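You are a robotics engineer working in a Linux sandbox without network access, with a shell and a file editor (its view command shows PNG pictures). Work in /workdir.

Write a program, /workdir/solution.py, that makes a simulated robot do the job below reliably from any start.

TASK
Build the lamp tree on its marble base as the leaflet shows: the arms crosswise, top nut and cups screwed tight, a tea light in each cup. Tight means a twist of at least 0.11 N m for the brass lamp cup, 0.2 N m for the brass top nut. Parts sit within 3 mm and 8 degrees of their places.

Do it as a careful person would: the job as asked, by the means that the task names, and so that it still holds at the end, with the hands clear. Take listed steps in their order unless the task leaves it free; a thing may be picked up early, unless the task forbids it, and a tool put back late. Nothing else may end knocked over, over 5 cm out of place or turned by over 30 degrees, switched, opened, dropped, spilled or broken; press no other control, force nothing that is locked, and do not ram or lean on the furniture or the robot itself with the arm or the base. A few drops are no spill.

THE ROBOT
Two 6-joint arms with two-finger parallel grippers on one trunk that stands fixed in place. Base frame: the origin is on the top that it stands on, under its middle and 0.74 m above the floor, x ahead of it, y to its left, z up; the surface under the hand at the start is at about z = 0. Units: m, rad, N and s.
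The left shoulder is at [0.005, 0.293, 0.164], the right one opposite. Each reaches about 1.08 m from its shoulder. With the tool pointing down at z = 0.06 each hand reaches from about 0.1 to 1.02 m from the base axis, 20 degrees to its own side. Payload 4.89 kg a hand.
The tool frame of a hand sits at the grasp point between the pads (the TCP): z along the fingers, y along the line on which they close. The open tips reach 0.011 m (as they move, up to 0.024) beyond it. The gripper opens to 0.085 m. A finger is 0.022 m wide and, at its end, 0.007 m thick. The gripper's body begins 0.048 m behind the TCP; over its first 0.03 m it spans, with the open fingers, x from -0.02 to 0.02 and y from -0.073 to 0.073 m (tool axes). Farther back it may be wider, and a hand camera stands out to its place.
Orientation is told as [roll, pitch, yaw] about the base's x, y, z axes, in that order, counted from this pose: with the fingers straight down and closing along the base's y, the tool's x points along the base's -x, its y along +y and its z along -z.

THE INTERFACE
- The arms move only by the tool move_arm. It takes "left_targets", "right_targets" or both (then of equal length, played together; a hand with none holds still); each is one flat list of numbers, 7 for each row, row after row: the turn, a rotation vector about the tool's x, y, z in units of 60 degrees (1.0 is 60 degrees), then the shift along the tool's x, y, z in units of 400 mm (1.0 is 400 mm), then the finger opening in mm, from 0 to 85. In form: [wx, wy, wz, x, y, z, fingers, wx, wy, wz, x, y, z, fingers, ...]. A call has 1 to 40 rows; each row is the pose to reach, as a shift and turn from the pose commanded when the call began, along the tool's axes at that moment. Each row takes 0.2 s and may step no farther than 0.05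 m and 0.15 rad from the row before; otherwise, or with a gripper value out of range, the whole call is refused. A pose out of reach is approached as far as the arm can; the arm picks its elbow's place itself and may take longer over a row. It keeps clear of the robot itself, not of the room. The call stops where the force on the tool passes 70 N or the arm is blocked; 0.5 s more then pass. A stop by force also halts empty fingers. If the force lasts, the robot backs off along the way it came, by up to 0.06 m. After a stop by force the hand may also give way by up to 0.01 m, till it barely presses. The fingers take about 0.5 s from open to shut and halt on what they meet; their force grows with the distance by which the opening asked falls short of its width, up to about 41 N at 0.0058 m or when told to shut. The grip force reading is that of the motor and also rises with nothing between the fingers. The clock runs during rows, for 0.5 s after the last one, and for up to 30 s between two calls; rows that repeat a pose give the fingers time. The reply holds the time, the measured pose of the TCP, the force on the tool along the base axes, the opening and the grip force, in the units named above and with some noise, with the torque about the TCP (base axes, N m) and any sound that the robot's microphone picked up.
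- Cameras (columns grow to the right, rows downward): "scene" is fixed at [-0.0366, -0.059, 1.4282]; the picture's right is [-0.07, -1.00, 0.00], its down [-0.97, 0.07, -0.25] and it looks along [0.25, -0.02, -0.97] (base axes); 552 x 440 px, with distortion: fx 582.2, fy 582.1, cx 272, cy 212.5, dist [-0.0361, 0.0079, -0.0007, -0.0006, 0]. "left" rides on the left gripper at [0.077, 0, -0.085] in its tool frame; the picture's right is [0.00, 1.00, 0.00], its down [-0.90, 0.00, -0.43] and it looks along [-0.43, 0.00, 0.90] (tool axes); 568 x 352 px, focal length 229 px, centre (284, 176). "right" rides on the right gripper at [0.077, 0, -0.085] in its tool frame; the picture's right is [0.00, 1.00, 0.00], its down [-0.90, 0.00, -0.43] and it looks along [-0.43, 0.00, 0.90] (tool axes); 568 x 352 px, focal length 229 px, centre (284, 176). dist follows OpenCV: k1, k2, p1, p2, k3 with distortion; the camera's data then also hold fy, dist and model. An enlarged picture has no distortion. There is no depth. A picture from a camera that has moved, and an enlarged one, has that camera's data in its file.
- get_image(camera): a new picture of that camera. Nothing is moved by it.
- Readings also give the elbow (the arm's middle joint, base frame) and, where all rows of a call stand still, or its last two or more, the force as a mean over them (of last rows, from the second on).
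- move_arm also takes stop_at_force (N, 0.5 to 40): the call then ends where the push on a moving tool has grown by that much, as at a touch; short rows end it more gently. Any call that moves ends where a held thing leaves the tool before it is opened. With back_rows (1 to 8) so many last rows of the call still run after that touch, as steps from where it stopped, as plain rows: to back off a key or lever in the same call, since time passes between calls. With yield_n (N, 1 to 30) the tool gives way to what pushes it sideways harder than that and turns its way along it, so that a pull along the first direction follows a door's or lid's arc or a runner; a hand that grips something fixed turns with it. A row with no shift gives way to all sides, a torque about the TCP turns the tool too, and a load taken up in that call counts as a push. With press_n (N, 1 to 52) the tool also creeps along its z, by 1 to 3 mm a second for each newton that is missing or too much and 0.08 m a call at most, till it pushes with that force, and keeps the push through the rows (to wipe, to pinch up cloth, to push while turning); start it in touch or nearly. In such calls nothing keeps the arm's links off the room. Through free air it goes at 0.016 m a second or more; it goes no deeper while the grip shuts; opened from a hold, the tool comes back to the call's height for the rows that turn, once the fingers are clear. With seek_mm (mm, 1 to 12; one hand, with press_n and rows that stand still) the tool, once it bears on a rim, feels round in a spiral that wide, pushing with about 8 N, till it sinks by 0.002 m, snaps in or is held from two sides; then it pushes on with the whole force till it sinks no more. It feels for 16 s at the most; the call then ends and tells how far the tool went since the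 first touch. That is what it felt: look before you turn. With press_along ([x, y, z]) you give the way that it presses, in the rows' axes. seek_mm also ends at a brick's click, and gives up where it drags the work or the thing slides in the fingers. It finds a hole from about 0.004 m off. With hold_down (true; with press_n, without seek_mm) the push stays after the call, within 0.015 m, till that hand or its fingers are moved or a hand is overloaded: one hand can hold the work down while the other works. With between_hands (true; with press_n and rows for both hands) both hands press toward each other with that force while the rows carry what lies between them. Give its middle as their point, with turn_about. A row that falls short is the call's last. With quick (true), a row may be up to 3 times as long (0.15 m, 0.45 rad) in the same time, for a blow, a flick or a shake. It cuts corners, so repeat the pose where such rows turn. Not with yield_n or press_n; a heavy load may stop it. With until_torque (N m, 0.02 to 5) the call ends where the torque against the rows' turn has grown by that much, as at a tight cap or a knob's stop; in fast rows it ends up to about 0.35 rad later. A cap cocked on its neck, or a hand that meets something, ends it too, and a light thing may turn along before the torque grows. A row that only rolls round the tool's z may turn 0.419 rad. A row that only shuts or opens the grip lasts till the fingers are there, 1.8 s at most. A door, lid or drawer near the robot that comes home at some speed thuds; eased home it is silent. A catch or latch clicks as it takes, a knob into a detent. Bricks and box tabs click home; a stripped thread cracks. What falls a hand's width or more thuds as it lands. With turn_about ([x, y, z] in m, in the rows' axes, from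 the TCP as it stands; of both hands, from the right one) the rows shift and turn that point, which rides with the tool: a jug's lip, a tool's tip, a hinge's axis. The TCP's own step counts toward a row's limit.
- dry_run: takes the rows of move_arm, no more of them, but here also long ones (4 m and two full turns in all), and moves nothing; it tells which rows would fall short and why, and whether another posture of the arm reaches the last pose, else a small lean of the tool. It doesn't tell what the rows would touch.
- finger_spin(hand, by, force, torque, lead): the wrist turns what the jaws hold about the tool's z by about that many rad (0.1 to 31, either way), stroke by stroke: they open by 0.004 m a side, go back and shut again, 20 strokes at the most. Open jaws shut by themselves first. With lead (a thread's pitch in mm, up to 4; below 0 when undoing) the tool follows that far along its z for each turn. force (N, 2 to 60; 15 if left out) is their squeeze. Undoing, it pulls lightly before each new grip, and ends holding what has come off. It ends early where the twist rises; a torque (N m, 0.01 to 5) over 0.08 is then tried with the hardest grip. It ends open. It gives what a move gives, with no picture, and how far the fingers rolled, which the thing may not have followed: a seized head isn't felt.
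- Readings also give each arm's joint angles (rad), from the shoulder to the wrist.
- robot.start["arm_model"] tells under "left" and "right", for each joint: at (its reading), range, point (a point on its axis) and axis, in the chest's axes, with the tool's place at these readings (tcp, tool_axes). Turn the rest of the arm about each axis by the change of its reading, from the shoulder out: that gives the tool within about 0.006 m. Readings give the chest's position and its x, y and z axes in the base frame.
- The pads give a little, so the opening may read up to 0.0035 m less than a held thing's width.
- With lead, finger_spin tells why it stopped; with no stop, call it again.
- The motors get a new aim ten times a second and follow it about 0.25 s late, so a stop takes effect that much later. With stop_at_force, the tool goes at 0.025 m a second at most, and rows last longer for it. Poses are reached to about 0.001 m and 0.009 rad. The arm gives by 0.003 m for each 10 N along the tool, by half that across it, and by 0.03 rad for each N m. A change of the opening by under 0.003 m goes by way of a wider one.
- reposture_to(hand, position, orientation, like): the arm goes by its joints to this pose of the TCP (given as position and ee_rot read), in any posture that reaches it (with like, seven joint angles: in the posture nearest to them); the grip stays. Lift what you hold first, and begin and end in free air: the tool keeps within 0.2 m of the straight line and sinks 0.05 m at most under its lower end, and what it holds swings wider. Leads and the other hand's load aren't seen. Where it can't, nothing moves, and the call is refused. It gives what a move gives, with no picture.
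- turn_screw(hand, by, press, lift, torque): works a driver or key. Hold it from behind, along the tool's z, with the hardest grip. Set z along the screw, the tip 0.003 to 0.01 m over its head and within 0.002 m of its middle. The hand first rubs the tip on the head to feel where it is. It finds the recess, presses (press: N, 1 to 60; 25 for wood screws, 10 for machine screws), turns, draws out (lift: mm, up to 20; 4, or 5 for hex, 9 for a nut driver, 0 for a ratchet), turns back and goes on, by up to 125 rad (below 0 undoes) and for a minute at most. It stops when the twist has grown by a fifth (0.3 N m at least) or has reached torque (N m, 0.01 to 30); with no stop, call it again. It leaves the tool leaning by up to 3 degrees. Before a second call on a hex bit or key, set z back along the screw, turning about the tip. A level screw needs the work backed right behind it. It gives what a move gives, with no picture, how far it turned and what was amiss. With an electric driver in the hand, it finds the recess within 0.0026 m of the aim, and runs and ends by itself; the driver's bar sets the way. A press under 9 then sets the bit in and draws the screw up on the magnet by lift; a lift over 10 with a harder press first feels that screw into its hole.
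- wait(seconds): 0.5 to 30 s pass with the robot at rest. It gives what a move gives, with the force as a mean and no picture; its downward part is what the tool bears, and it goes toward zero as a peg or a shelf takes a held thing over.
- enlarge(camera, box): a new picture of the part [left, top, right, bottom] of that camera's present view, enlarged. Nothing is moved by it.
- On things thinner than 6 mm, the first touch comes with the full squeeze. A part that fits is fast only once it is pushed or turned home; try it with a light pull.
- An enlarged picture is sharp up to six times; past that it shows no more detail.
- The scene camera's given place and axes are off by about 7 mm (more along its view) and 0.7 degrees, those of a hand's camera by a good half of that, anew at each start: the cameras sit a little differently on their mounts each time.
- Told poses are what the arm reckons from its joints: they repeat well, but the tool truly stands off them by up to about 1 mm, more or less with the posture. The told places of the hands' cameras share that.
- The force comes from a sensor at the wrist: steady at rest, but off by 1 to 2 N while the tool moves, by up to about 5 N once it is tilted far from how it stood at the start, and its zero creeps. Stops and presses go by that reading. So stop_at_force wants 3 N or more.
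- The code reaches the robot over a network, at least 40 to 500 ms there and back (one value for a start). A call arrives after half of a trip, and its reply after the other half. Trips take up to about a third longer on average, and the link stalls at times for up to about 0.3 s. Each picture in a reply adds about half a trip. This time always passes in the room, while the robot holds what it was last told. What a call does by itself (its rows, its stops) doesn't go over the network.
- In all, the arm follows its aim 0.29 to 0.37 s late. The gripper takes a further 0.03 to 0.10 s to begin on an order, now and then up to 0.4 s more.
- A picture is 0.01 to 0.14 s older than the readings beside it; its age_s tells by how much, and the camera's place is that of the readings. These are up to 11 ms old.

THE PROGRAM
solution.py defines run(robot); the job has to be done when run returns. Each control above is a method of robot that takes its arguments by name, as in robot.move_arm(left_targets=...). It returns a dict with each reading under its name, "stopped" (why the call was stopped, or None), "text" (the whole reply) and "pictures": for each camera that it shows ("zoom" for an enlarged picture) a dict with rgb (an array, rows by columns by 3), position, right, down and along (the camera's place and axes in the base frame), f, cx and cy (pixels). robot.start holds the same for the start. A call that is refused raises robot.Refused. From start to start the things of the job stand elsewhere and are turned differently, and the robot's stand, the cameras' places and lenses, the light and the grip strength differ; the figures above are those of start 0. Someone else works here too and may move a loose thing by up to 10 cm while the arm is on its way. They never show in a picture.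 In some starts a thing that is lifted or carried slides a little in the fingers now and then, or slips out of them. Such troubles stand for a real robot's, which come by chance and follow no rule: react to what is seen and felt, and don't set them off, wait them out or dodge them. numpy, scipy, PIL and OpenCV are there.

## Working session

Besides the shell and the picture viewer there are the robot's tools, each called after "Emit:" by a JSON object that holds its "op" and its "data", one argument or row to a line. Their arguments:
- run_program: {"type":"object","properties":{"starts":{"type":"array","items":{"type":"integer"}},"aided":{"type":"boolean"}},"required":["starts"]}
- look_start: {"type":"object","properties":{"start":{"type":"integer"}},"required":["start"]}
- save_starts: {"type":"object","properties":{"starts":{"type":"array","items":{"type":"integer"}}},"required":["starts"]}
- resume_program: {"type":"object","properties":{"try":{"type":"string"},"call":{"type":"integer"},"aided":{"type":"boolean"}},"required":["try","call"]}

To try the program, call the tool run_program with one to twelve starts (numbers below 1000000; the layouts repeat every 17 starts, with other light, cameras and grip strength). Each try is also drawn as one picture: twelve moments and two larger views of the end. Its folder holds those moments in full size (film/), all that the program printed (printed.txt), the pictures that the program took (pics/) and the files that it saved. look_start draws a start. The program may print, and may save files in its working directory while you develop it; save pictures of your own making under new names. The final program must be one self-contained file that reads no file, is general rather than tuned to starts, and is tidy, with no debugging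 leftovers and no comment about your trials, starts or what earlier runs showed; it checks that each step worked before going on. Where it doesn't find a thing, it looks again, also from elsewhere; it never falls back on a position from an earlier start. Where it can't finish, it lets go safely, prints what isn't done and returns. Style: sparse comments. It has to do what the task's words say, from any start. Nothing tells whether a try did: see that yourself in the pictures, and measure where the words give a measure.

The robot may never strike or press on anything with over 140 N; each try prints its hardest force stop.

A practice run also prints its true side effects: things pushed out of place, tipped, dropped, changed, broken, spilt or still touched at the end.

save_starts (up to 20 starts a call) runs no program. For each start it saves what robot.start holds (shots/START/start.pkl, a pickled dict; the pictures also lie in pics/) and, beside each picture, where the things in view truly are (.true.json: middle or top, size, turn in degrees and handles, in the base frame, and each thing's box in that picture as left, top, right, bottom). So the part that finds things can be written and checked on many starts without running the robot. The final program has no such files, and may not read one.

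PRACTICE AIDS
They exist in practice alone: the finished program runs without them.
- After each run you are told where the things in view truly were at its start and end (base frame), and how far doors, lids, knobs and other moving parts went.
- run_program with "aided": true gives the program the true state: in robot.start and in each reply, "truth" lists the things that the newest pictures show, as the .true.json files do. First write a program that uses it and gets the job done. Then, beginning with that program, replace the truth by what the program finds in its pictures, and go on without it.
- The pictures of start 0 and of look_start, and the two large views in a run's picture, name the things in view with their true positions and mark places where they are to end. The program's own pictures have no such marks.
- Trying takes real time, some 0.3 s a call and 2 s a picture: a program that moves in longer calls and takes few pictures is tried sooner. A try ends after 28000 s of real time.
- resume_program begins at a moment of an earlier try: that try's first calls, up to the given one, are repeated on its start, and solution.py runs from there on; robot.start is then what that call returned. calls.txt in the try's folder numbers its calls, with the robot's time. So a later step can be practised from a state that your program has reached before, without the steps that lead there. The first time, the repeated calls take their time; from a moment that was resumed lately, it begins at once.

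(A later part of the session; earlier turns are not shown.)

```bash
cd /workdir && ls src dev && wc -l src/*.py && cat dev/mk.sh && diff -ru /tmp/src_045 src | head -400
```

```text
dev:
casts.py
casts2.py
casts3.py
dbg.py
dmix.py
drawmix.py
e1.py
e10.py
e11.py
e12.py
e13.py
e2.py
e3.py
e4.py
e5.py
e6.py
e7.py
e8.py
e9.py
ed.py
feas.py
ins.py
load.py
maps.py
mk.sh
mock.py
mock2.py
mockall.sh
r1.py
r2.py
r3.py
remix.py
remixall.sh
shape.py
sheet.py
t1.py
t10.py
t11.py
t2.py
t3.py
t4.py
t5.py
t6.py
t7.py
t8.py
t9.py
t_cal.py
t_cal2.py
t_cast.py
t_cast2.py
t_cast3.py
tt.py
vis.py
x1.py
x2.py
x3.py
x4.py
x5.py
xh.py
xlib.py

src:
a_head.py
b_body.py
c_parts.py
d_plan.py
e_sight.py
f_find.py
g_rig.py
h_table.py
i_scene.py
j_hold.py
k_move.py
l_handle.py
m_build.py
z_run.py
    64 src/a_head.py
    96 src/b_body.py
   183 src/c_parts.py
   130 src/d_plan.py
   272 src/e_sight.py
   121 src/f_find.py
   184 src/g_rig.py
    84 src/h_table.py
   147 src/i_scene.py
   147 src/j_hold.py
   166 src/k_move.py
   196 src/l_handle.py
   335 src/m_build.py
    14 src/z_run.py
  2139 total
#!/bin/bash
cat /workdir/src/[a-z]_*.py "$@" > /workdir/solution.py
diff -ru /tmp/src_045/f_find.py src/f_find.py
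--- /tmp/src_045/f_find.py	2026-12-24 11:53:49.893795468 +0000
+++ src/f_find.py	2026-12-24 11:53:49.934324849 +0000
@@ -34,11 +34,11 @@
     return own + 0.7 * min(own, 1 - own - np.mean(colours == FELT))
 
 
-def likeness(picture, part, hidden):
+def likeness(picture, part, hidden, backdrop=False):
     """How well the picture's colours agree with the part standing free on the felt (0 to 1)."""
     scale = picture.scale(part.place)
     near = grown(picture.silhouette([part]), max(1, 0.001 * scale))
-    ring = picture.colours[grown(near, max(2, 0.004 * scale)) & ~near & ~hidden & (picture.colours != DARK)]
+    ring = picture.colours[grown(near, max(2, 0.004 * scale)) & ~(near | hidden | backdrop) & (picture.colours != DARK)]
     if not len(ring):
         return 0.0
     return filling(picture, part, hidden) * np.mean(ring != COLOUR[part.kind]) * min(1, 1.6 * np.mean(ring == FELT))
diff -ru /tmp/src_045/g_rig.py src/g_rig.py
--- /tmp/src_045/g_rig.py	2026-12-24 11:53:49.893589183 +0000
+++ src/g_rig.py	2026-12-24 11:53:49.929991272 +0000
@@ -23,7 +23,7 @@
 
     def tool_for(self, place, yaw):
         """The tool's place and frame for setting the part down there."""
-        frame = tipped(yaw, self.hold.lean) @ self.inside.frame.T
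+        frame = self.hold.part_frame(yaw) @ self.inside.frame.T
         return place - frame @ self.inside.place, frame
 
     def balls(self):
@@ -64,8 +64,8 @@
         """The wrist's roll, counted clockwise."""
         return self.read("joint angles")[6] * self.arm.flip[1]
 
-    def grips(self, kind):
-        return -0.004 < self.width - WIDTH[kind] < 0.002
+    def grips(self, hold):
+        return -0.004 < self.width - hold.width < 0.002
 
     def balls(self):
         return self.arm.balls(*self.tool, self.width, np.delete(self.read("joint angles"), 2))
@@ -74,7 +74,7 @@
         """Plays rows of (turn, shift) in the tool's axes; tells why they stopped, or None."""
         rows = [[*np.divide(spin, np.pi / 3), *np.divide(shift, 0.4), 1000 * self.asked] for spin, shift in steps]
         stopped = self.rig.move({self.name + "_targets": np.ravel(rows).tolist(), **options})
-        if self.load and not self.grips(self.load.kind):
+        if self.load and not self.grips(self.load.hold):
             raise Trouble(f"the {self.load.kind} slipped out of the fingers")
         return stopped
 
diff -ru /tmp/src_045/h_table.py src/h_table.py
--- /tmp/src_045/h_table.py	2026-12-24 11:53:49.893869985 +0000
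+++ src/h_table.py	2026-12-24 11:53:49.933764963 +0000
@@ -14,7 +14,7 @@
         feet = [(arm.shoulder * arm.flip)[:2] for arm in arms]
         self.explained = np.any([np.linalg.norm(self.POINTS[..., :2] - foot, axis=2) < 0.1 for foot in feet + [(0, 0)]], 0)
         self.least = min(y for _, y in feet) - 0.115, max(y for _, y in feet) + 0.115, 0.55
-        self.bounds, self.prisms = self.least, []
+        self.bounds, self.prisms, self.far = self.least, [], np.ones(len(self.YS))
 
     def clear(self):
         self.felt, self.covered = (np.zeros(self.POINTS.shape[:2], int) for _ in range(2))
@@ -30,9 +30,12 @@
         self.covered += shown & ~felt
 
     def update(self, parts):
+        felt = 2 * self.felt > self.covered
         for part in parts:
-            self.explained |= gap_to_prisms(self.POINTS + (part.place[2] + 0.005) * UP, np.array(part.prisms()[:1])) < 0.015
-        patches = ndimage.label(ndimage.binary_opening(2 * self.felt > self.covered, iterations=2))[0]
+            gaps = gap_to_prisms(self.POINTS + (part.place[2] + 0.005) * UP, np.array(part.prisms()[:1]))
+            self.explained |= gaps < 0.015
+            felt |= (gaps < 0.003) & (part.lowest < 0.005)
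+        patches = ndimage.label(ndimage.binary_opening(felt, iterations=2))[0]
         top = patches == 1 + np.argmax(np.bincount(patches.ravel(), minlength=2)[1:])
         rows = top[(self.XS > 0.2) & (self.XS < 0.5) & top.any(1)]
         if not len(rows):
@@ -43,6 +46,7 @@
         self.bounds = min(right, self.least[0]), max(left, self.least[1]), max(back, self.least[2])
         within = (self.YS > right + 0.015) & (self.YS < left - 0.015)
         far = np.maximum(ndimage.median_filter(far, 5), 0.35)
+        self.far = np.where((self.YS > right) & (self.YS < left), far, -1)
         self.prisms = self._leaning(far, within & (far < self.bounds[2] - 0.04))
         self.prisms += self._lying(within & (self.XS[:, None] < far - 0.01))
 
@@ -68,6 +72,11 @@
             prisms.append(prism(middle, np.divide(sides, 2), np.radians(angle), radius=self.CELL, high=0.035))
         return prisms
 
+    def backdrop(self, picture):
+        """A mask of where the picture looks past the end of the felt, at a wall or a leaflet."""
+        x, y, _ = picture.on_level(np.indices(picture.size).transpose(1, 2, 0), 0).T
+        return x > np.interp(y, self.YS, self.far) - 0.002
+
     def bare(self, places, radius):
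         """Whether the felt was seen free this far round each place."""
         room = ndimage.distance_transform_edt(np.pad(self.felt, 1))[1:-1, 1:-1] * self.CELL
diff -ru /tmp/src_045/i_scene.py src/i_scene.py
--- /tmp/src_045/i_scene.py	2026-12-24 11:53:49.894325414 +0000
+++ src/i_scene.py	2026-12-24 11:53:49.935386568 +0000
@@ -11,22 +11,22 @@
           "cup": (np.pi,), "tea light": (np.pi / 2,)}
 
 
-def match(picture, part, reach, covers):
+def match(picture, part, reach, covers, backdrop=False):
     """Fits a part that lies on the table; tells how well edges and colours then agree with it (0 to 1)."""
     fit([part], [picture], [reach, reach, 0.003, 0, 0, 0.06 if part.upright else 0.35], covers, pivot=part.middle)
     part.place = picture.eye + (part.place - picture.eye) * picture.eye[2] / (picture.eye[2] - part.lowest)
     part.place[2] -= part.lowest
     support = fit([part], [picture], [0.001, 0.001, 0, 0, 0, 0.01], covers)
-    return likeness(picture, part, picture.hidden(covers)) ** 0.75 * np.sqrt(support)
+    return likeness(picture, part, picture.hidden(covers), backdrop) ** 0.75 * np.sqrt(support)
 
 
-def match_any_way(picture, part, reach, covers):
-    """The same for a part that may have fallen over."""
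+def match_any_way(picture, part, reach, covers, backdrop):
+    """The same for a part that may have fallen over, or rolled up against something."""
     frames = [part.frame if part.upright else np.eye(3)]
     for lean in FALLEN.get(part.kind, ()):
         frames += list(tipped(np.arange(12 if lean < np.pi else 1) * np.pi / 6, lean))
     trials = [Part.resting(part.kind, part.middle, frame) for frame in frames]
-    merits = [match(picture, trial, reach + 0.006, covers) for trial in trials]
+    merits = [match(picture, trial, reach + 0.006, covers, backdrop) for trial in trials]
     merit, best = max(zip(merits, trials), key=lambda entry: entry[0] + 0.15 * entry[1].upright)
     if part.kind == "tea light":
         best = max(best, best.flipped(), key=lambda light: wick_contrast(picture, light) or FAINTEST_WICK)
@@ -119,14 +119,16 @@
 
     def _match(self, picture, part, reach):
         others = [other for other in self.tree + self.loose if other is not part]
-        return (match_any_way if self.upset else match)(picture, part, reach, others)
+        if self.upset:
+            return match_any_way(picture, part, reach, others, self.table.backdrop(picture))
+        return match(picture, part, reach, others)
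 
     def _find_loose(self, hand, picture, kind):
         hidden, found = picture.hidden(self.tree + self.loose), []
         room = COUNT[kind] - [part.kind for part in self.tree + self.loose + picture.held].count(kind)
-        least_size, least_likeness = (0.35, 0.2) if self.upset else (0.6, 0.4)
-        for part in guesses(picture, kind, hidden, least_size) if room else ():
-            if shown_share(picture, part, hidden) > 0.8 and likeness(picture, part, hidden) > least_likeness:
+        least_size, least_likeness, backdrop = (0.35, 0.2, self.table.backdrop(picture)) if self.upset else (0.6, 0.4, False)
+        for part in guesses(picture, kind, hidden | backdrop, least_size) if room else ():
+            if shown_share(picture, part, hidden) > 0.8 and likeness(picture, part, hidden, backdrop) > least_likeness:
                 found.append((self._match(hand.picture(part.surroundings(0.025)), part, 0.012), part))
         for merit, part in sorted(found, key=lambda entry: -entry[0]):
             apart = all(np.linalg.norm(part.middle - other.middle) > 0.015 for other in self.loose)
diff -ru /tmp/src_045/j_hold.py src/j_hold.py
--- /tmp/src_045/j_hold.py	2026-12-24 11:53:49.893920833 +0000
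+++ src/j_hold.py	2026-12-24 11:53:49.929190147 +0000
@@ -9,15 +9,20 @@
     """How the fingers take a part: they touch it at a height along it, at some depth behind their tips.
 
     The hand's tilt and the part's lean are those at picking up; both are less by turning at setting down.
+    Endwise, a part that lies on its side is taken by its two ends.
     """
 
-    def __init__(self, kind, height, depth, tilt=0.0, along=0.0, aside=0.0, lean=0.0, turning=0.0):
+    def __init__(self, kind, height, depth, tilt=0.0, along=0.0, aside=0.0, lean=0.0, turning=0.0, endwise=False):
         self.kind, self.tilt, self.lean = kind, tilt, lean
+        self.width, self.spin = (HEIGHT[kind], np.pi / 2) if endwise else (WIDTH[kind], 0.0)
         self.touch = np.array([along, 0, height])
-        self.foot = tool_frame(0.0, tilt) @ [aside, 0, fingertip(WIDTH[kind]) - depth] - tipped(0.0, lean) @ self.touch
-        self.level = -Part(kind, np.zeros(3), tipped(0.0, lean)).lowest
+        self.foot = tool_frame(0.0, tilt) @ [aside, 0, fingertip(self.width) - depth] - self.part_frame(0.0) @ self.touch
+        self.level = -Part(kind, np.zeros(3), self.part_frame(0.0)).lowest
         self.turned = Hold(kind, height, depth, tilt - turning, along, aside, lean - turning) if turning else self
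 
+    def part_frame(self, yaw):
+        return tipped(yaw + self.spin, self.lean)
+
     def poses(self, place, yaws):
         """The hand's poses for the part with its foot at that place."""
         return np.c_[place - about_z(yaws) @ self.foot, yaws, np.full(len(yaws), self.tilt)]
@@ -34,7 +39,7 @@
             return heading(part.frame) + np.array([0, np.pi])
         if abs(np.sin(self.lean)) < 0.2:
             return ALL_YAWS
-        return np.arctan2(part.frame[1:2, 2], part.frame[0, 2]) + np.pi * (self.lean > 0)
+        return np.arctan2(part.frame[1:2, 2], part.frame[0, 2]) + np.pi * (self.lean > 0) - self.spin
 
 
 # The beads and the long arm are held so that the post passes beside the hand.
@@ -45,6 +50,7 @@
 # Where each round part is widest: the middle of that band and half its height.
 BAND = {"red bead": (0.02, 0.003), "green bead": (0.0275, 0.003), "top nut": (0.007, 0.006), "cup": (0.017, 0.005),
         "tea light": (0.009, 0.008)}
+END_DEPTH = {"red bead": 0.005, "green bead": 0.004, "tea light": -0.003}
 FINGER_HALF, GREATEST_TURN = 0.011, 1.8
 
 
@@ -76,6 +82,8 @@
     if not part.upright:
         yield from righting_holds(kind, part.lean)
         yield from (toppled_hold(kind, tilt, sign * part.lean, 0.0) for tilt, sign in product(tilts, (1, -1)))
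+        for tilt, sign in product(tilts, (1, -1)) if kind in END_DEPTH else ():
+            yield Hold(kind, HEIGHT[kind] / 2, END_DEPTH[kind], tilt, lean=sign * np.pi / 2, endwise=True)
         return
     height = {"red bead": 0.02, "green bead": 0.0275, "cup": 0.017, "tea light": 0.012}.get(kind, 0.011)
     for tilt, along in product(tilts, (0, -0.045, 0.045) if kind in BAR_REACH else (0,)):
diff -ru /tmp/src_045/k_move.py src/k_move.py
--- /tmp/src_045/k_move.py	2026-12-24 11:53:49.893984578 +0000
+++ src/k_move.py	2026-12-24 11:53:49.935652794 +0000
@@ -101,8 +101,8 @@
         right, left, back = self.scene.table.bounds
         spots = np.array(list(product(np.arange(0.08, back, 0.04), np.arange(right + 0.02, left, 0.04), [0.02])))
         unseen = np.ones(len(spots)) if near is None else 0.05 + np.exp(-((spots - near) ** 2).sum(1) / 0.15 ** 2)
-        across = np.arange(right + 0.1, left - 0.1, 0.13)
-        poses = np.array(list(product((0.22, 0.33, 0.44), across, [0.38], (0, -1.7, 1.7), [-0.3])))
+        ahead, across = np.arange(0.22, back - 0.08, 0.11), np.arange(right + 0.1, left - 0.1, 0.13)
+        poses = np.array(list(product(ahead, across, [0.38], (0, -1.7, 1.7), [-0.3])))
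         options = []
         for hand in [hand for hand in self.hands if not hand.other.load]:
             for pose in poses[self.present_space(hand).slack(poses) > 0.02]:
diff -ru /tmp/src_045/l_handle.py src/l_handle.py
--- /tmp/src_045/l_handle.py	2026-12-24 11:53:49.894041807 +0000
+++ src/l_handle.py	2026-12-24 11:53:49.931602942 +0000
@@ -17,7 +17,7 @@
         """For each yaw, the least clearance on the way straight down to the place."""
         heights = np.linspace(0, rise, int(rise / 0.035) + 2)
         poses = np.vstack([hold.poses(place + height * UP, yaws) for height in heights])
-        return self.space(hand, hand_balls(WIDTH[hold.kind] + play), parts).slack(poses).reshape(len(heights), -1).min(0)
+        return self.space(hand, hand_balls(hold.width + play), parts).slack(poses).reshape(len(heights), -1).min(0)
 
     @staticmethod
     def best_yaw(hand, yaws, rooms, swing=0.0):
@@ -27,7 +27,7 @@
     def pick_approach(self, hand, part, hold, rises=(CRUISE, HOVER), tree=None):
         """The best yaw for taking a part, with the way above it free for the first of the rises that allows one."""
         yaws = hold.yaws(part)
-        if (hand, hold.tilt, part) in self.dead_ends or abs(abs(hold.lean) - part.lean) > 0.3:
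+        if (hand, hold.tilt, part) in self.dead_ends or abs(abs(hold.lean) - part.lean) > 0.3 + 0.1 * hold.spin:
             return Approach(-1, yaws[0], 0.0)
         others = [other for other in (tree or self.scene.tree) + self.scene.loose if other is not part]
         for rise in rises:
@@ -52,12 +52,12 @@
 
     def pick(self, hand, part, hold):
         """Returns False if the part turns out not to lie where it can be taken so."""
-        hand.grip(WIDTH[part.kind] + PICK_PLAY)
+        hand.grip(hold.width + PICK_PLAY)
         try:
             yaw = self.come_over(hand, part, hold)
             if yaw is None:
                 return False
-            held = Part.resting(part.kind, part.middle, tipped(yaw, hold.lean))
+            held = Part.resting(part.kind, part.middle, hold.part_frame(yaw))
             hand.descend(*hold.tool(held.place, yaw))
         except NoWay:
             self.dead_ends.add((hand, hold.tilt, part))
@@ -65,7 +65,7 @@
             return False
         self.scene.forget(part)
         hand.grip(0.0)
-        if not hand.grips(part.kind):
+        if not hand.grips(hold):
             raise Trouble(f"the fingers missed the {part.kind}")
         hand.load = Load(held, hold.turned, hand.tool)
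         pose = hand.pose
@@ -113,9 +113,10 @@
                 hand.shift(SIDE_GIVE * np.r_[push[:2], 2 * max(push[2], 0)])
         return gap
 
-    def let_go(self, hand, kind, rise):
+    @staticmethod
+    def let_go(hand, hold, rise):
         hand.load = None
-        hand.grip(WIDTH[kind] + RELEASE_PLAY)
+        hand.grip(hold.width + RELEASE_PLAY)
         hand.shift(rise * UP)
 
     def free_spot(self, hand, hold, takers):
@@ -128,7 +129,7 @@
         gaps = gap_to_prisms(places, prisms)
         cost = np.linalg.norm(places[:, :2] - hand.pose[:2], axis=1) - 4 * np.minimum(gaps, 0.07)
         cost += 2 * np.maximum(0.3 - places[:, 0], 0)
-        outline = tipped(ALL_YAWS, hold.lean) @ Part(hold.kind, np.zeros(3)).balls()[:, :3].T * [[1], [1], [0]]
+        outline = hold.part_frame(ALL_YAWS) @ Part(hold.kind, np.zeros(3)).balls()[:, :3].T * [[1], [1], [0]]
         then = next(righting_holds(hold.kind, hold.lean)) if hold.lean else FITTING_HOLD[hold.kind]
         order = np.argsort(cost)
         for place in places[np.r_[order[:150:3], order[150::9]]] + hold.level * UP:
@@ -138,7 +139,7 @@
             if rooms.max() > 0:
                 rooms = np.minimum(rooms, self.room_above(hand, hold, place, ALL_YAWS, RELEASE_PLAY, parts, CRUISE))
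             if rooms.max() > 0.01 and takers:
-                again = np.max([self.room_above(taker, then, place, ALL_YAWS, PICK_PLAY, parts, CRUISE)
+                again = np.max([self.room_above(taker, then, place, ALL_YAWS + hold.spin, PICK_PLAY, parts, CRUISE)
                                 for taker in takers], 0)
                 if hold.kind in BAR_REACH:
                     again = np.maximum(again, np.roll(again, len(again) // 2))
@@ -163,7 +164,7 @@
         self.inspect(hand)
         hand.descend(*load.tool_for(place + 0.015 * UP, yaw))
         self.lower(hand, place[2], beyond=0.03)
-        self.let_go(hand, load.kind, HOVER)
+        self.let_go(hand, load.hold, HOVER)
         if load.hold.lean:
             self.scene.last_seen[load.kind] = place
             self.lift_out(hand)
diff -ru /tmp/src_045/m_build.py src/m_build.py
--- /tmp/src_045/m_build.py	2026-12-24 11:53:49.894105133 +0000
+++ src/m_build.py	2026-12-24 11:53:49.932990812 +0000
@@ -58,6 +58,8 @@
                 continue
             choice = choice or best_choice(HOVER)
             if choice is None:
+                for part in scene.lying(seat.kind):
+                    scene.forget(part)
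                 raise Trouble(f"no hand can get at the {seat.kind}")
             if self.pick(*choice, hold):
                 return choice[0]
@@ -146,7 +148,7 @@
             raise Trouble(f"the {seat.kind} jammed on its way down")
         if seat.kind in THREAD:
             hand.twist(approach.swing / 2, seat.place, THREAD[seat.kind].pitch, until_torque=SNUG)
-        self.let_go(hand, seat.kind, seat.clear)
+        self.let_go(hand, load.hold, seat.clear)
         return True
 
     def seated(self, hand, seat):
@@ -226,7 +228,7 @@
 
     def fasten(self, hand, seat):
         """Turns the part down its thread, stroke by stroke, until it is tight."""
-        thread, hold, width = THREAD[seat.kind], FITTING_HOLD[seat.kind], WIDTH[seat.kind]
+        thread, hold = THREAD[seat.kind], FITTING_HOLD[seat.kind]
         approach = self.seat_approach(hand, seat)
         yaw = approach.yaw + approach.swing / 2
         self.travel(hand, hold.pose(seat.place + seat.clear * UP, yaw))
@@ -234,7 +236,7 @@
         first, left = hand.rolled, 2 * np.pi * thread.length / thread.pitch
 
         def wind_back():
-            hand.grip(width + RELEASE_PLAY)
+            hand.grip(hold.width + RELEASE_PLAY)
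             hand.roll(first - hand.rolled)
             hand.align(*hold.tool(seat.place, yaw))
 
@@ -245,8 +247,8 @@
                 if twist:
                     break
             else:
-                hand.grip(width - 0.0035)
-                if not hand.grips(seat.kind) or hand.read("grasp_force") < 5:
+                hand.grip(hold.width - 0.0035)
+                if not hand.grips(hold) or hand.read("grasp_force") < 5:
                     raise Trouble(f"the {seat.kind} is not between the fingers")
                 snug = hand.twist(approach.swing, seat.place, thread.pitch, until_torque=SNUG) or left < 0
             left -= max(hand.rolled - first, 0.2)
@@ -258,7 +260,7 @@
             wind_back()
             hand.grip(0.0)
             hand.roll(approach.swing, step=0.28)
-        self.let_go(hand, seat.kind, seat.clear)
+        self.let_go(hand, hold, seat.clear)
         part = self.seated(hand, seat)
         if part is None or part.place[2] > seat.height + 0.003:
             raise Trouble(f"the {seat.kind} is tight but not down on its seat")
@@ -267,7 +269,7 @@
         """After a mishap: lifts the hands straight out of where they are."""
         self.scene.upset = True
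         for hand in sorted(self.hands, key=lambda hand: hand.pose[2]):
-            if hand.load and not hand.grips(hand.load.kind):
+            if hand.load and not hand.grips(hand.load.hold):
                 self.scene.last_seen[hand.load.kind] = hand.load.part(hand.tool).place * [1, 1, 0]
                 hand.load = None
             if not hand.load and hand.asked < min(hand.width + 0.002, WIDE_OPEN):
```

```bash
cd /workdir && cat dev/mock2.py && cat dev/mockall.sh && cat dev/dbg.py dev/r2.py
```

```text
def _fasten(s,hand,seat):
    hold=FITTING_HOLD[seat.kind]; ap=s.seat_approach(hand,seat); yaw=ap.yaw+ap.swing/2
    s.travel(hand,hold.pose(seat.place+seat.clear*UP,yaw)); keep=s.scene.tree; s.scene.tree=keep[:-1]
    hand.descend(*hold.tool(seat.place,yaw))
    hand.twist(ap.swing,seat.place); hand.roll(-ap.swing); hand.roll(0.3); s.let_go(hand,seat.kind,seat.clear); s.scene.tree=keep
    s.swings.append(round(ap.swing,1))
Builder.fasten=_fasten
def _lower(s,hand,height,*a,**k): hand.shift((height-hand.load.part(hand.tool).place[2])*UP); return 0
Handler.lower=_lower
Builder.seated=lambda s,hand,seat:seat.stand_in()
_pk=Handler.pick
def pk(s,hand,part,hold):
    hand.rig.robot.grab=hold.kind; return _pk(s,hand,part,hold)
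Handler.pick=pk
def fit_tree(*a): return 0.9
#!/bin/bash
# usage: mockall.sh [seed]
s=${1:+:$1}; cd /workdir; export OMP_NUM_THREADS=1 OPENBLAS_NUM_THREADS=1 MALLOC_TRIM_THRESHOLD_=2000000000 MALLOC_MMAP_THRESHOLD_=2000000000
(python dev/mock.py 0$s 1$s 2$s 3$s 4$s 5$s 6$s 7$s 8$s > /tmp/m1.txt 2>&1 &  python dev/mock.py 9$s 10$s 11$s 12$s 13$s 14$s 15$s 16$s > /tmp/m2.txt 2>&1; wait); cat /tmp/m1.txt /tmp/m2.txt


# ======== dev only
import pickle,time,traceback
np.set_printoptions(precision=4,suppress=True,linewidth=200)
NAMES={'marble lamp base':'base','long lamp arm':'long arm','short lamp arm':'short arm','brass top nut':'top nut','brass lamp cup':'cup'}
class D: truth=[]; log=[]; rig=None; calls=0; pics=0; verbose=False; scene=None; npic=0; keep=True; quiet=False
_TR=open('trace.txt','w')
def P(*a): print(f"[{D.rig.reading['clock'] if D.rig else 0:6.1f} c{D.calls} p{D.npic}]",*a,file=_TR,flush=True)
def true_near(part):
    T=[t for t in D.truth if NAMES.get(t['name'],t['name'])==part.kind]
    if not T: return 'no truth'
    c=part.at([0,0,HEIGHT[part.kind]/2]); t=min(T,key=lambda t:np.linalg.norm(t['centre']-c))
    y=f" dyaw {np.degrees(wrap(heading(part.frame)-np.radians(t['yaw']),np.pi/2)):.1f}" if part.kind in('base','long arm','short arm') else ''
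    return f"err {np.round((c-t['centre'])*1000,1)} tilt {t['tilt']}/{np.degrees(np.arccos(min(1,part.frame[2,2]))):.1f}{y}"
class Spy:
    def __init__(s,r): s._r=r; s.start=r.start; s.Refused=r.Refused
    def __getattr__(s,k):
        f=getattr(s._r,k)
        def g(**kw):
            r=f(**kw); D.calls+=1
            if r.get('pictures'):
                D.npic+=1
                if 'truth' in r: D.truth=r['truth']
            if k=='move_arm':
                h='left' if 'left_targets' in kw else 'right'
                ex=[l for l in r['text'].split('\n') if not l.startswith(('left','right','chest','clock','stops so')) and l.strip()]
                if D.verbose or r['stopped'] or any('sound' in l.lower() or 'hear' in l.lower() for l in ex):
                    P('   mv',h,len(kw[h+'_targets'])//7,{a:b for a,b in kw.items() if 'targets' not in a},r[h+'_position'],r[h+'_ee_rot'],'F',r[h+'_ft_force'],'T',r[h+'_ft_torque'],'w',r[h+'_grip_width'],r[h+'_grasp_force'],'|',r['stopped'],'|',' / '.join(ex)[:200])
            elif k=='wait' and D.verbose:
                h=D.verbose
                P('   wt',r[h+'_position'],r[h+'_ee_rot'],'F',r[h+'_ft_force'],'T',r[h+'_ft_torque'],'w',r[h+'_grip_width'],r[h+'_grasp_force'])
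            return r
        return g
_Rig_init=Rig.__init__
def _ri(s,robot): _Rig_init(s,robot); D.rig=s
Rig.__init__=_ri
_Pic_init=Picture.__init__
def _pi(s,data,camera,place,balls,held):
    _Pic_init(s,data,camera,place,balls,held); s.n=D.npic
    if D.keep: D.log.append(dict(n=D.npic,data={k:(cv2.imencode('.png',v)[1] if k=='rgb' else v) for k,v in data.items()},cam=dict(camera.__dict__),place=place,balls=balls,held=[(p.kind,p.place,p.frame) for p in held],truth=D.truth,
        tree=[(p.kind,p.place.copy(),p.frame.copy()) for p in (D.scene.tree if D.scene else [])],loose=[(p.kind,p.place.copy(),p.frame.copy()) for p in (D.scene.loose if D.scene else [])],fits=[]))
Picture.__init__=_pi
_Scene_init=Scene.__init__
def _si(s,a): _Scene_init(s,a); D.scene=s
Scene.__init__=_si
_fit=fit
def fit(parts,pictures,doubt,covers=(),axes=np.eye(3),pivot=None,camera_doubt=(0,)*6):
    before=[(p.kind,p.place.copy(),p.frame.copy()) for p in parts]; t=time.process_time()
    r=_fit(parts,pictures,doubt,covers,axes,pivot,camera_doubt)
    if D.quiet: return r
    if D.keep: D.log[-1]['fits'].append(dict(before=before,after=[(p.kind,p.place.copy(),p.frame.copy()) for p in parts],pics=[p.n for p in pictures],doubt=doubt,covers=[(p.kind,p.place.copy(),p.frame.copy()) for p in covers],axes=axes,pivot=pivot,support=r))
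    P(f"  fit {parts[0].kind}x{len(parts)} pics{[p.n for p in pictures]} sup {r:.2f} at {parts[0].place} moved {np.round((parts[0].place-before[0][1])*1000,1)}",true_near(parts[0]),f'{time.process_time()-t:.1f}s')
    return r
_match=match
def match(picture,part,reach,covers,backdrop=False):
    q=D.quiet; D.quiet=True; g=(part.kind,part.place.copy(),part.frame.copy()); r=_match(picture,part,reach,covers,backdrop); D.quiet=q
    if not q: P(f'    match {part.kind} pic {picture.n} {r:.2f} at {part.place}',true_near(part)); note(picture,g,reach,covers,part,r)
    return r
def note(picture,g,reach,covers,part,r):
    if D.keep: D.log[-1].setdefault('matches',[]).append(dict(before=g,reach=reach,covers=[(p.kind,p.place.copy(),p.frame.copy()) for p in covers],after=(part.kind,part.place.copy(),part.frame.copy()),merit=r))
_maw=match_any_way
def match_any_way(picture,part,reach,covers,backdrop):
    D.quiet=True; t=time.process_time(); g=(part.kind,part.place.copy(),part.frame.copy()); r=_maw(picture,part,reach,covers,backdrop); D.quiet=False
    P(f'    any way {part.kind} pic {picture.n} {r:.2f} at {part.middle} lean {np.degrees(part.lean):.0f}',true_near(part),f'{time.process_time()-t:.1f}s'); note(picture,g,reach,covers,part,r); return r
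_forget=Scene.forget
def _fg(s,part): P('  forget',part.kind,part.place,true_near(part)); _forget(s,part)
Scene.forget=_fg
def trace(cls,name,res=False):
    f=getattr(cls,name)
    def show(a): return a.name if isinstance(a,Hand) else f'{a.kind}@{a.place}' if isinstance(a,(Part,Seat)) else f'hold{a.tilt}' if isinstance(a,Hold) else [show(x) for x in a] if isinstance(a,(tuple,list)) else '' if callable(a) else np.round(a,3) if isinstance(a,float) else a
    def g(s,*a,**k):
        P(name,*[show(x) for x in a]); r=f(s,*a,**k)
        if res: P('  ->',name,show(r))
        return r
    setattr(cls,name,g)
def finish():
    pickle.dump(dict(log=D.log,table=(D.scene.table.felt,D.scene.table.covered,D.scene.table.prisms,D.scene.table.bounds)),open('log.pkl','wb'))
    P('cpu',time.process_time())
for n in ('calibrate','search'): trace(Mover,n)
for n in ('pick','inspect','free_spot','set_down','bring_nearer','lower'): trace(Handler,n,True)
for n in ('install','aim','put','fasten','seated','look_at_seat','best_quarter'): trace(Builder,n,True)
def loud(cls,name,static=False):
    f=getattr(cls,name)
    def g(s,hand,*a,**k):
        old=D.verbose; D.verbose=hand.name
        try: return f(hand,*a,**k) if static else f(s,hand,*a,**k)
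        finally: D.verbose=old
    setattr(cls,name,g)
loud(Handler,'lower')
_tg=Builder.tighten
def tg(hand,seat,end,felt):
    n=len(felt); keep=list(felt)
    class L(list):
        def clear(s): P('   cleared',np.round(s,2).tolist()); list.clear(s)
    l=L(felt); r=_tg(hand,seat,end,l); felt[:]=l
    P('  tighten',seat.kind,r,'grip',hand.read('grasp_force'),'F',hand.read('ft_force'),np.round(l[n:],2).tolist()); return r
Builder.tighten=staticmethod(tg)
_tw=Hand.twist
def tw(s,angle,axis,lead=0.0,step=0.14,**o):
    a=s.rolled; r=_tw(s,angle,axis,lead,step,**o)
    if lead: P(f'  stroke {angle:.2f} went {s.rolled-a:.2f}','grip',s.read('grasp_force'),'F',s.read('ft_force'),'T',s.read('ft_torque')[2],bool(r))
    return r
Hand.twist=tw
def dump_truth(tag):
    r=D.rig.robot.get_image(camera='scene')
    for t in r.get('truth',[]):
        if t['name'] in NAMES or t['name'] in SHAPES: P('   T',tag,t['name'],t['centre'],'tilt',t.get('tilt'),'yaw',t.get('yaw'))
class Abort(Exception): pass
_ps=Builder.persist; D.troubles=0
def ps(s,step,tries=7):
    def st(m):
        if m: dump_truth('after')
        try: return step(m)
        except Trouble as t:
            P('TROUBLE',t,[f.name for f in traceback.extract_tb(t.__traceback__)][1:],[(h.name,h.pose,h.width) for h in s.hands]); D.troubles+=1
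            if D.troubles>9: raise Abort()
            raise
    return _ps(s,st,tries)
Builder.persist=ps
_mv=Rig.move
def mv(s,a):
    if s.reading['clock']>3600: raise Abort()
    return _mv(s,a)
Rig.move=mv
_run=run
def run(robot):
    try: _run(Spy(robot))
    except Exception: P(traceback.format_exc()); print(traceback.format_exc()[-300:])
    print('clock',D.rig.reading['clock'])
    finish()
```

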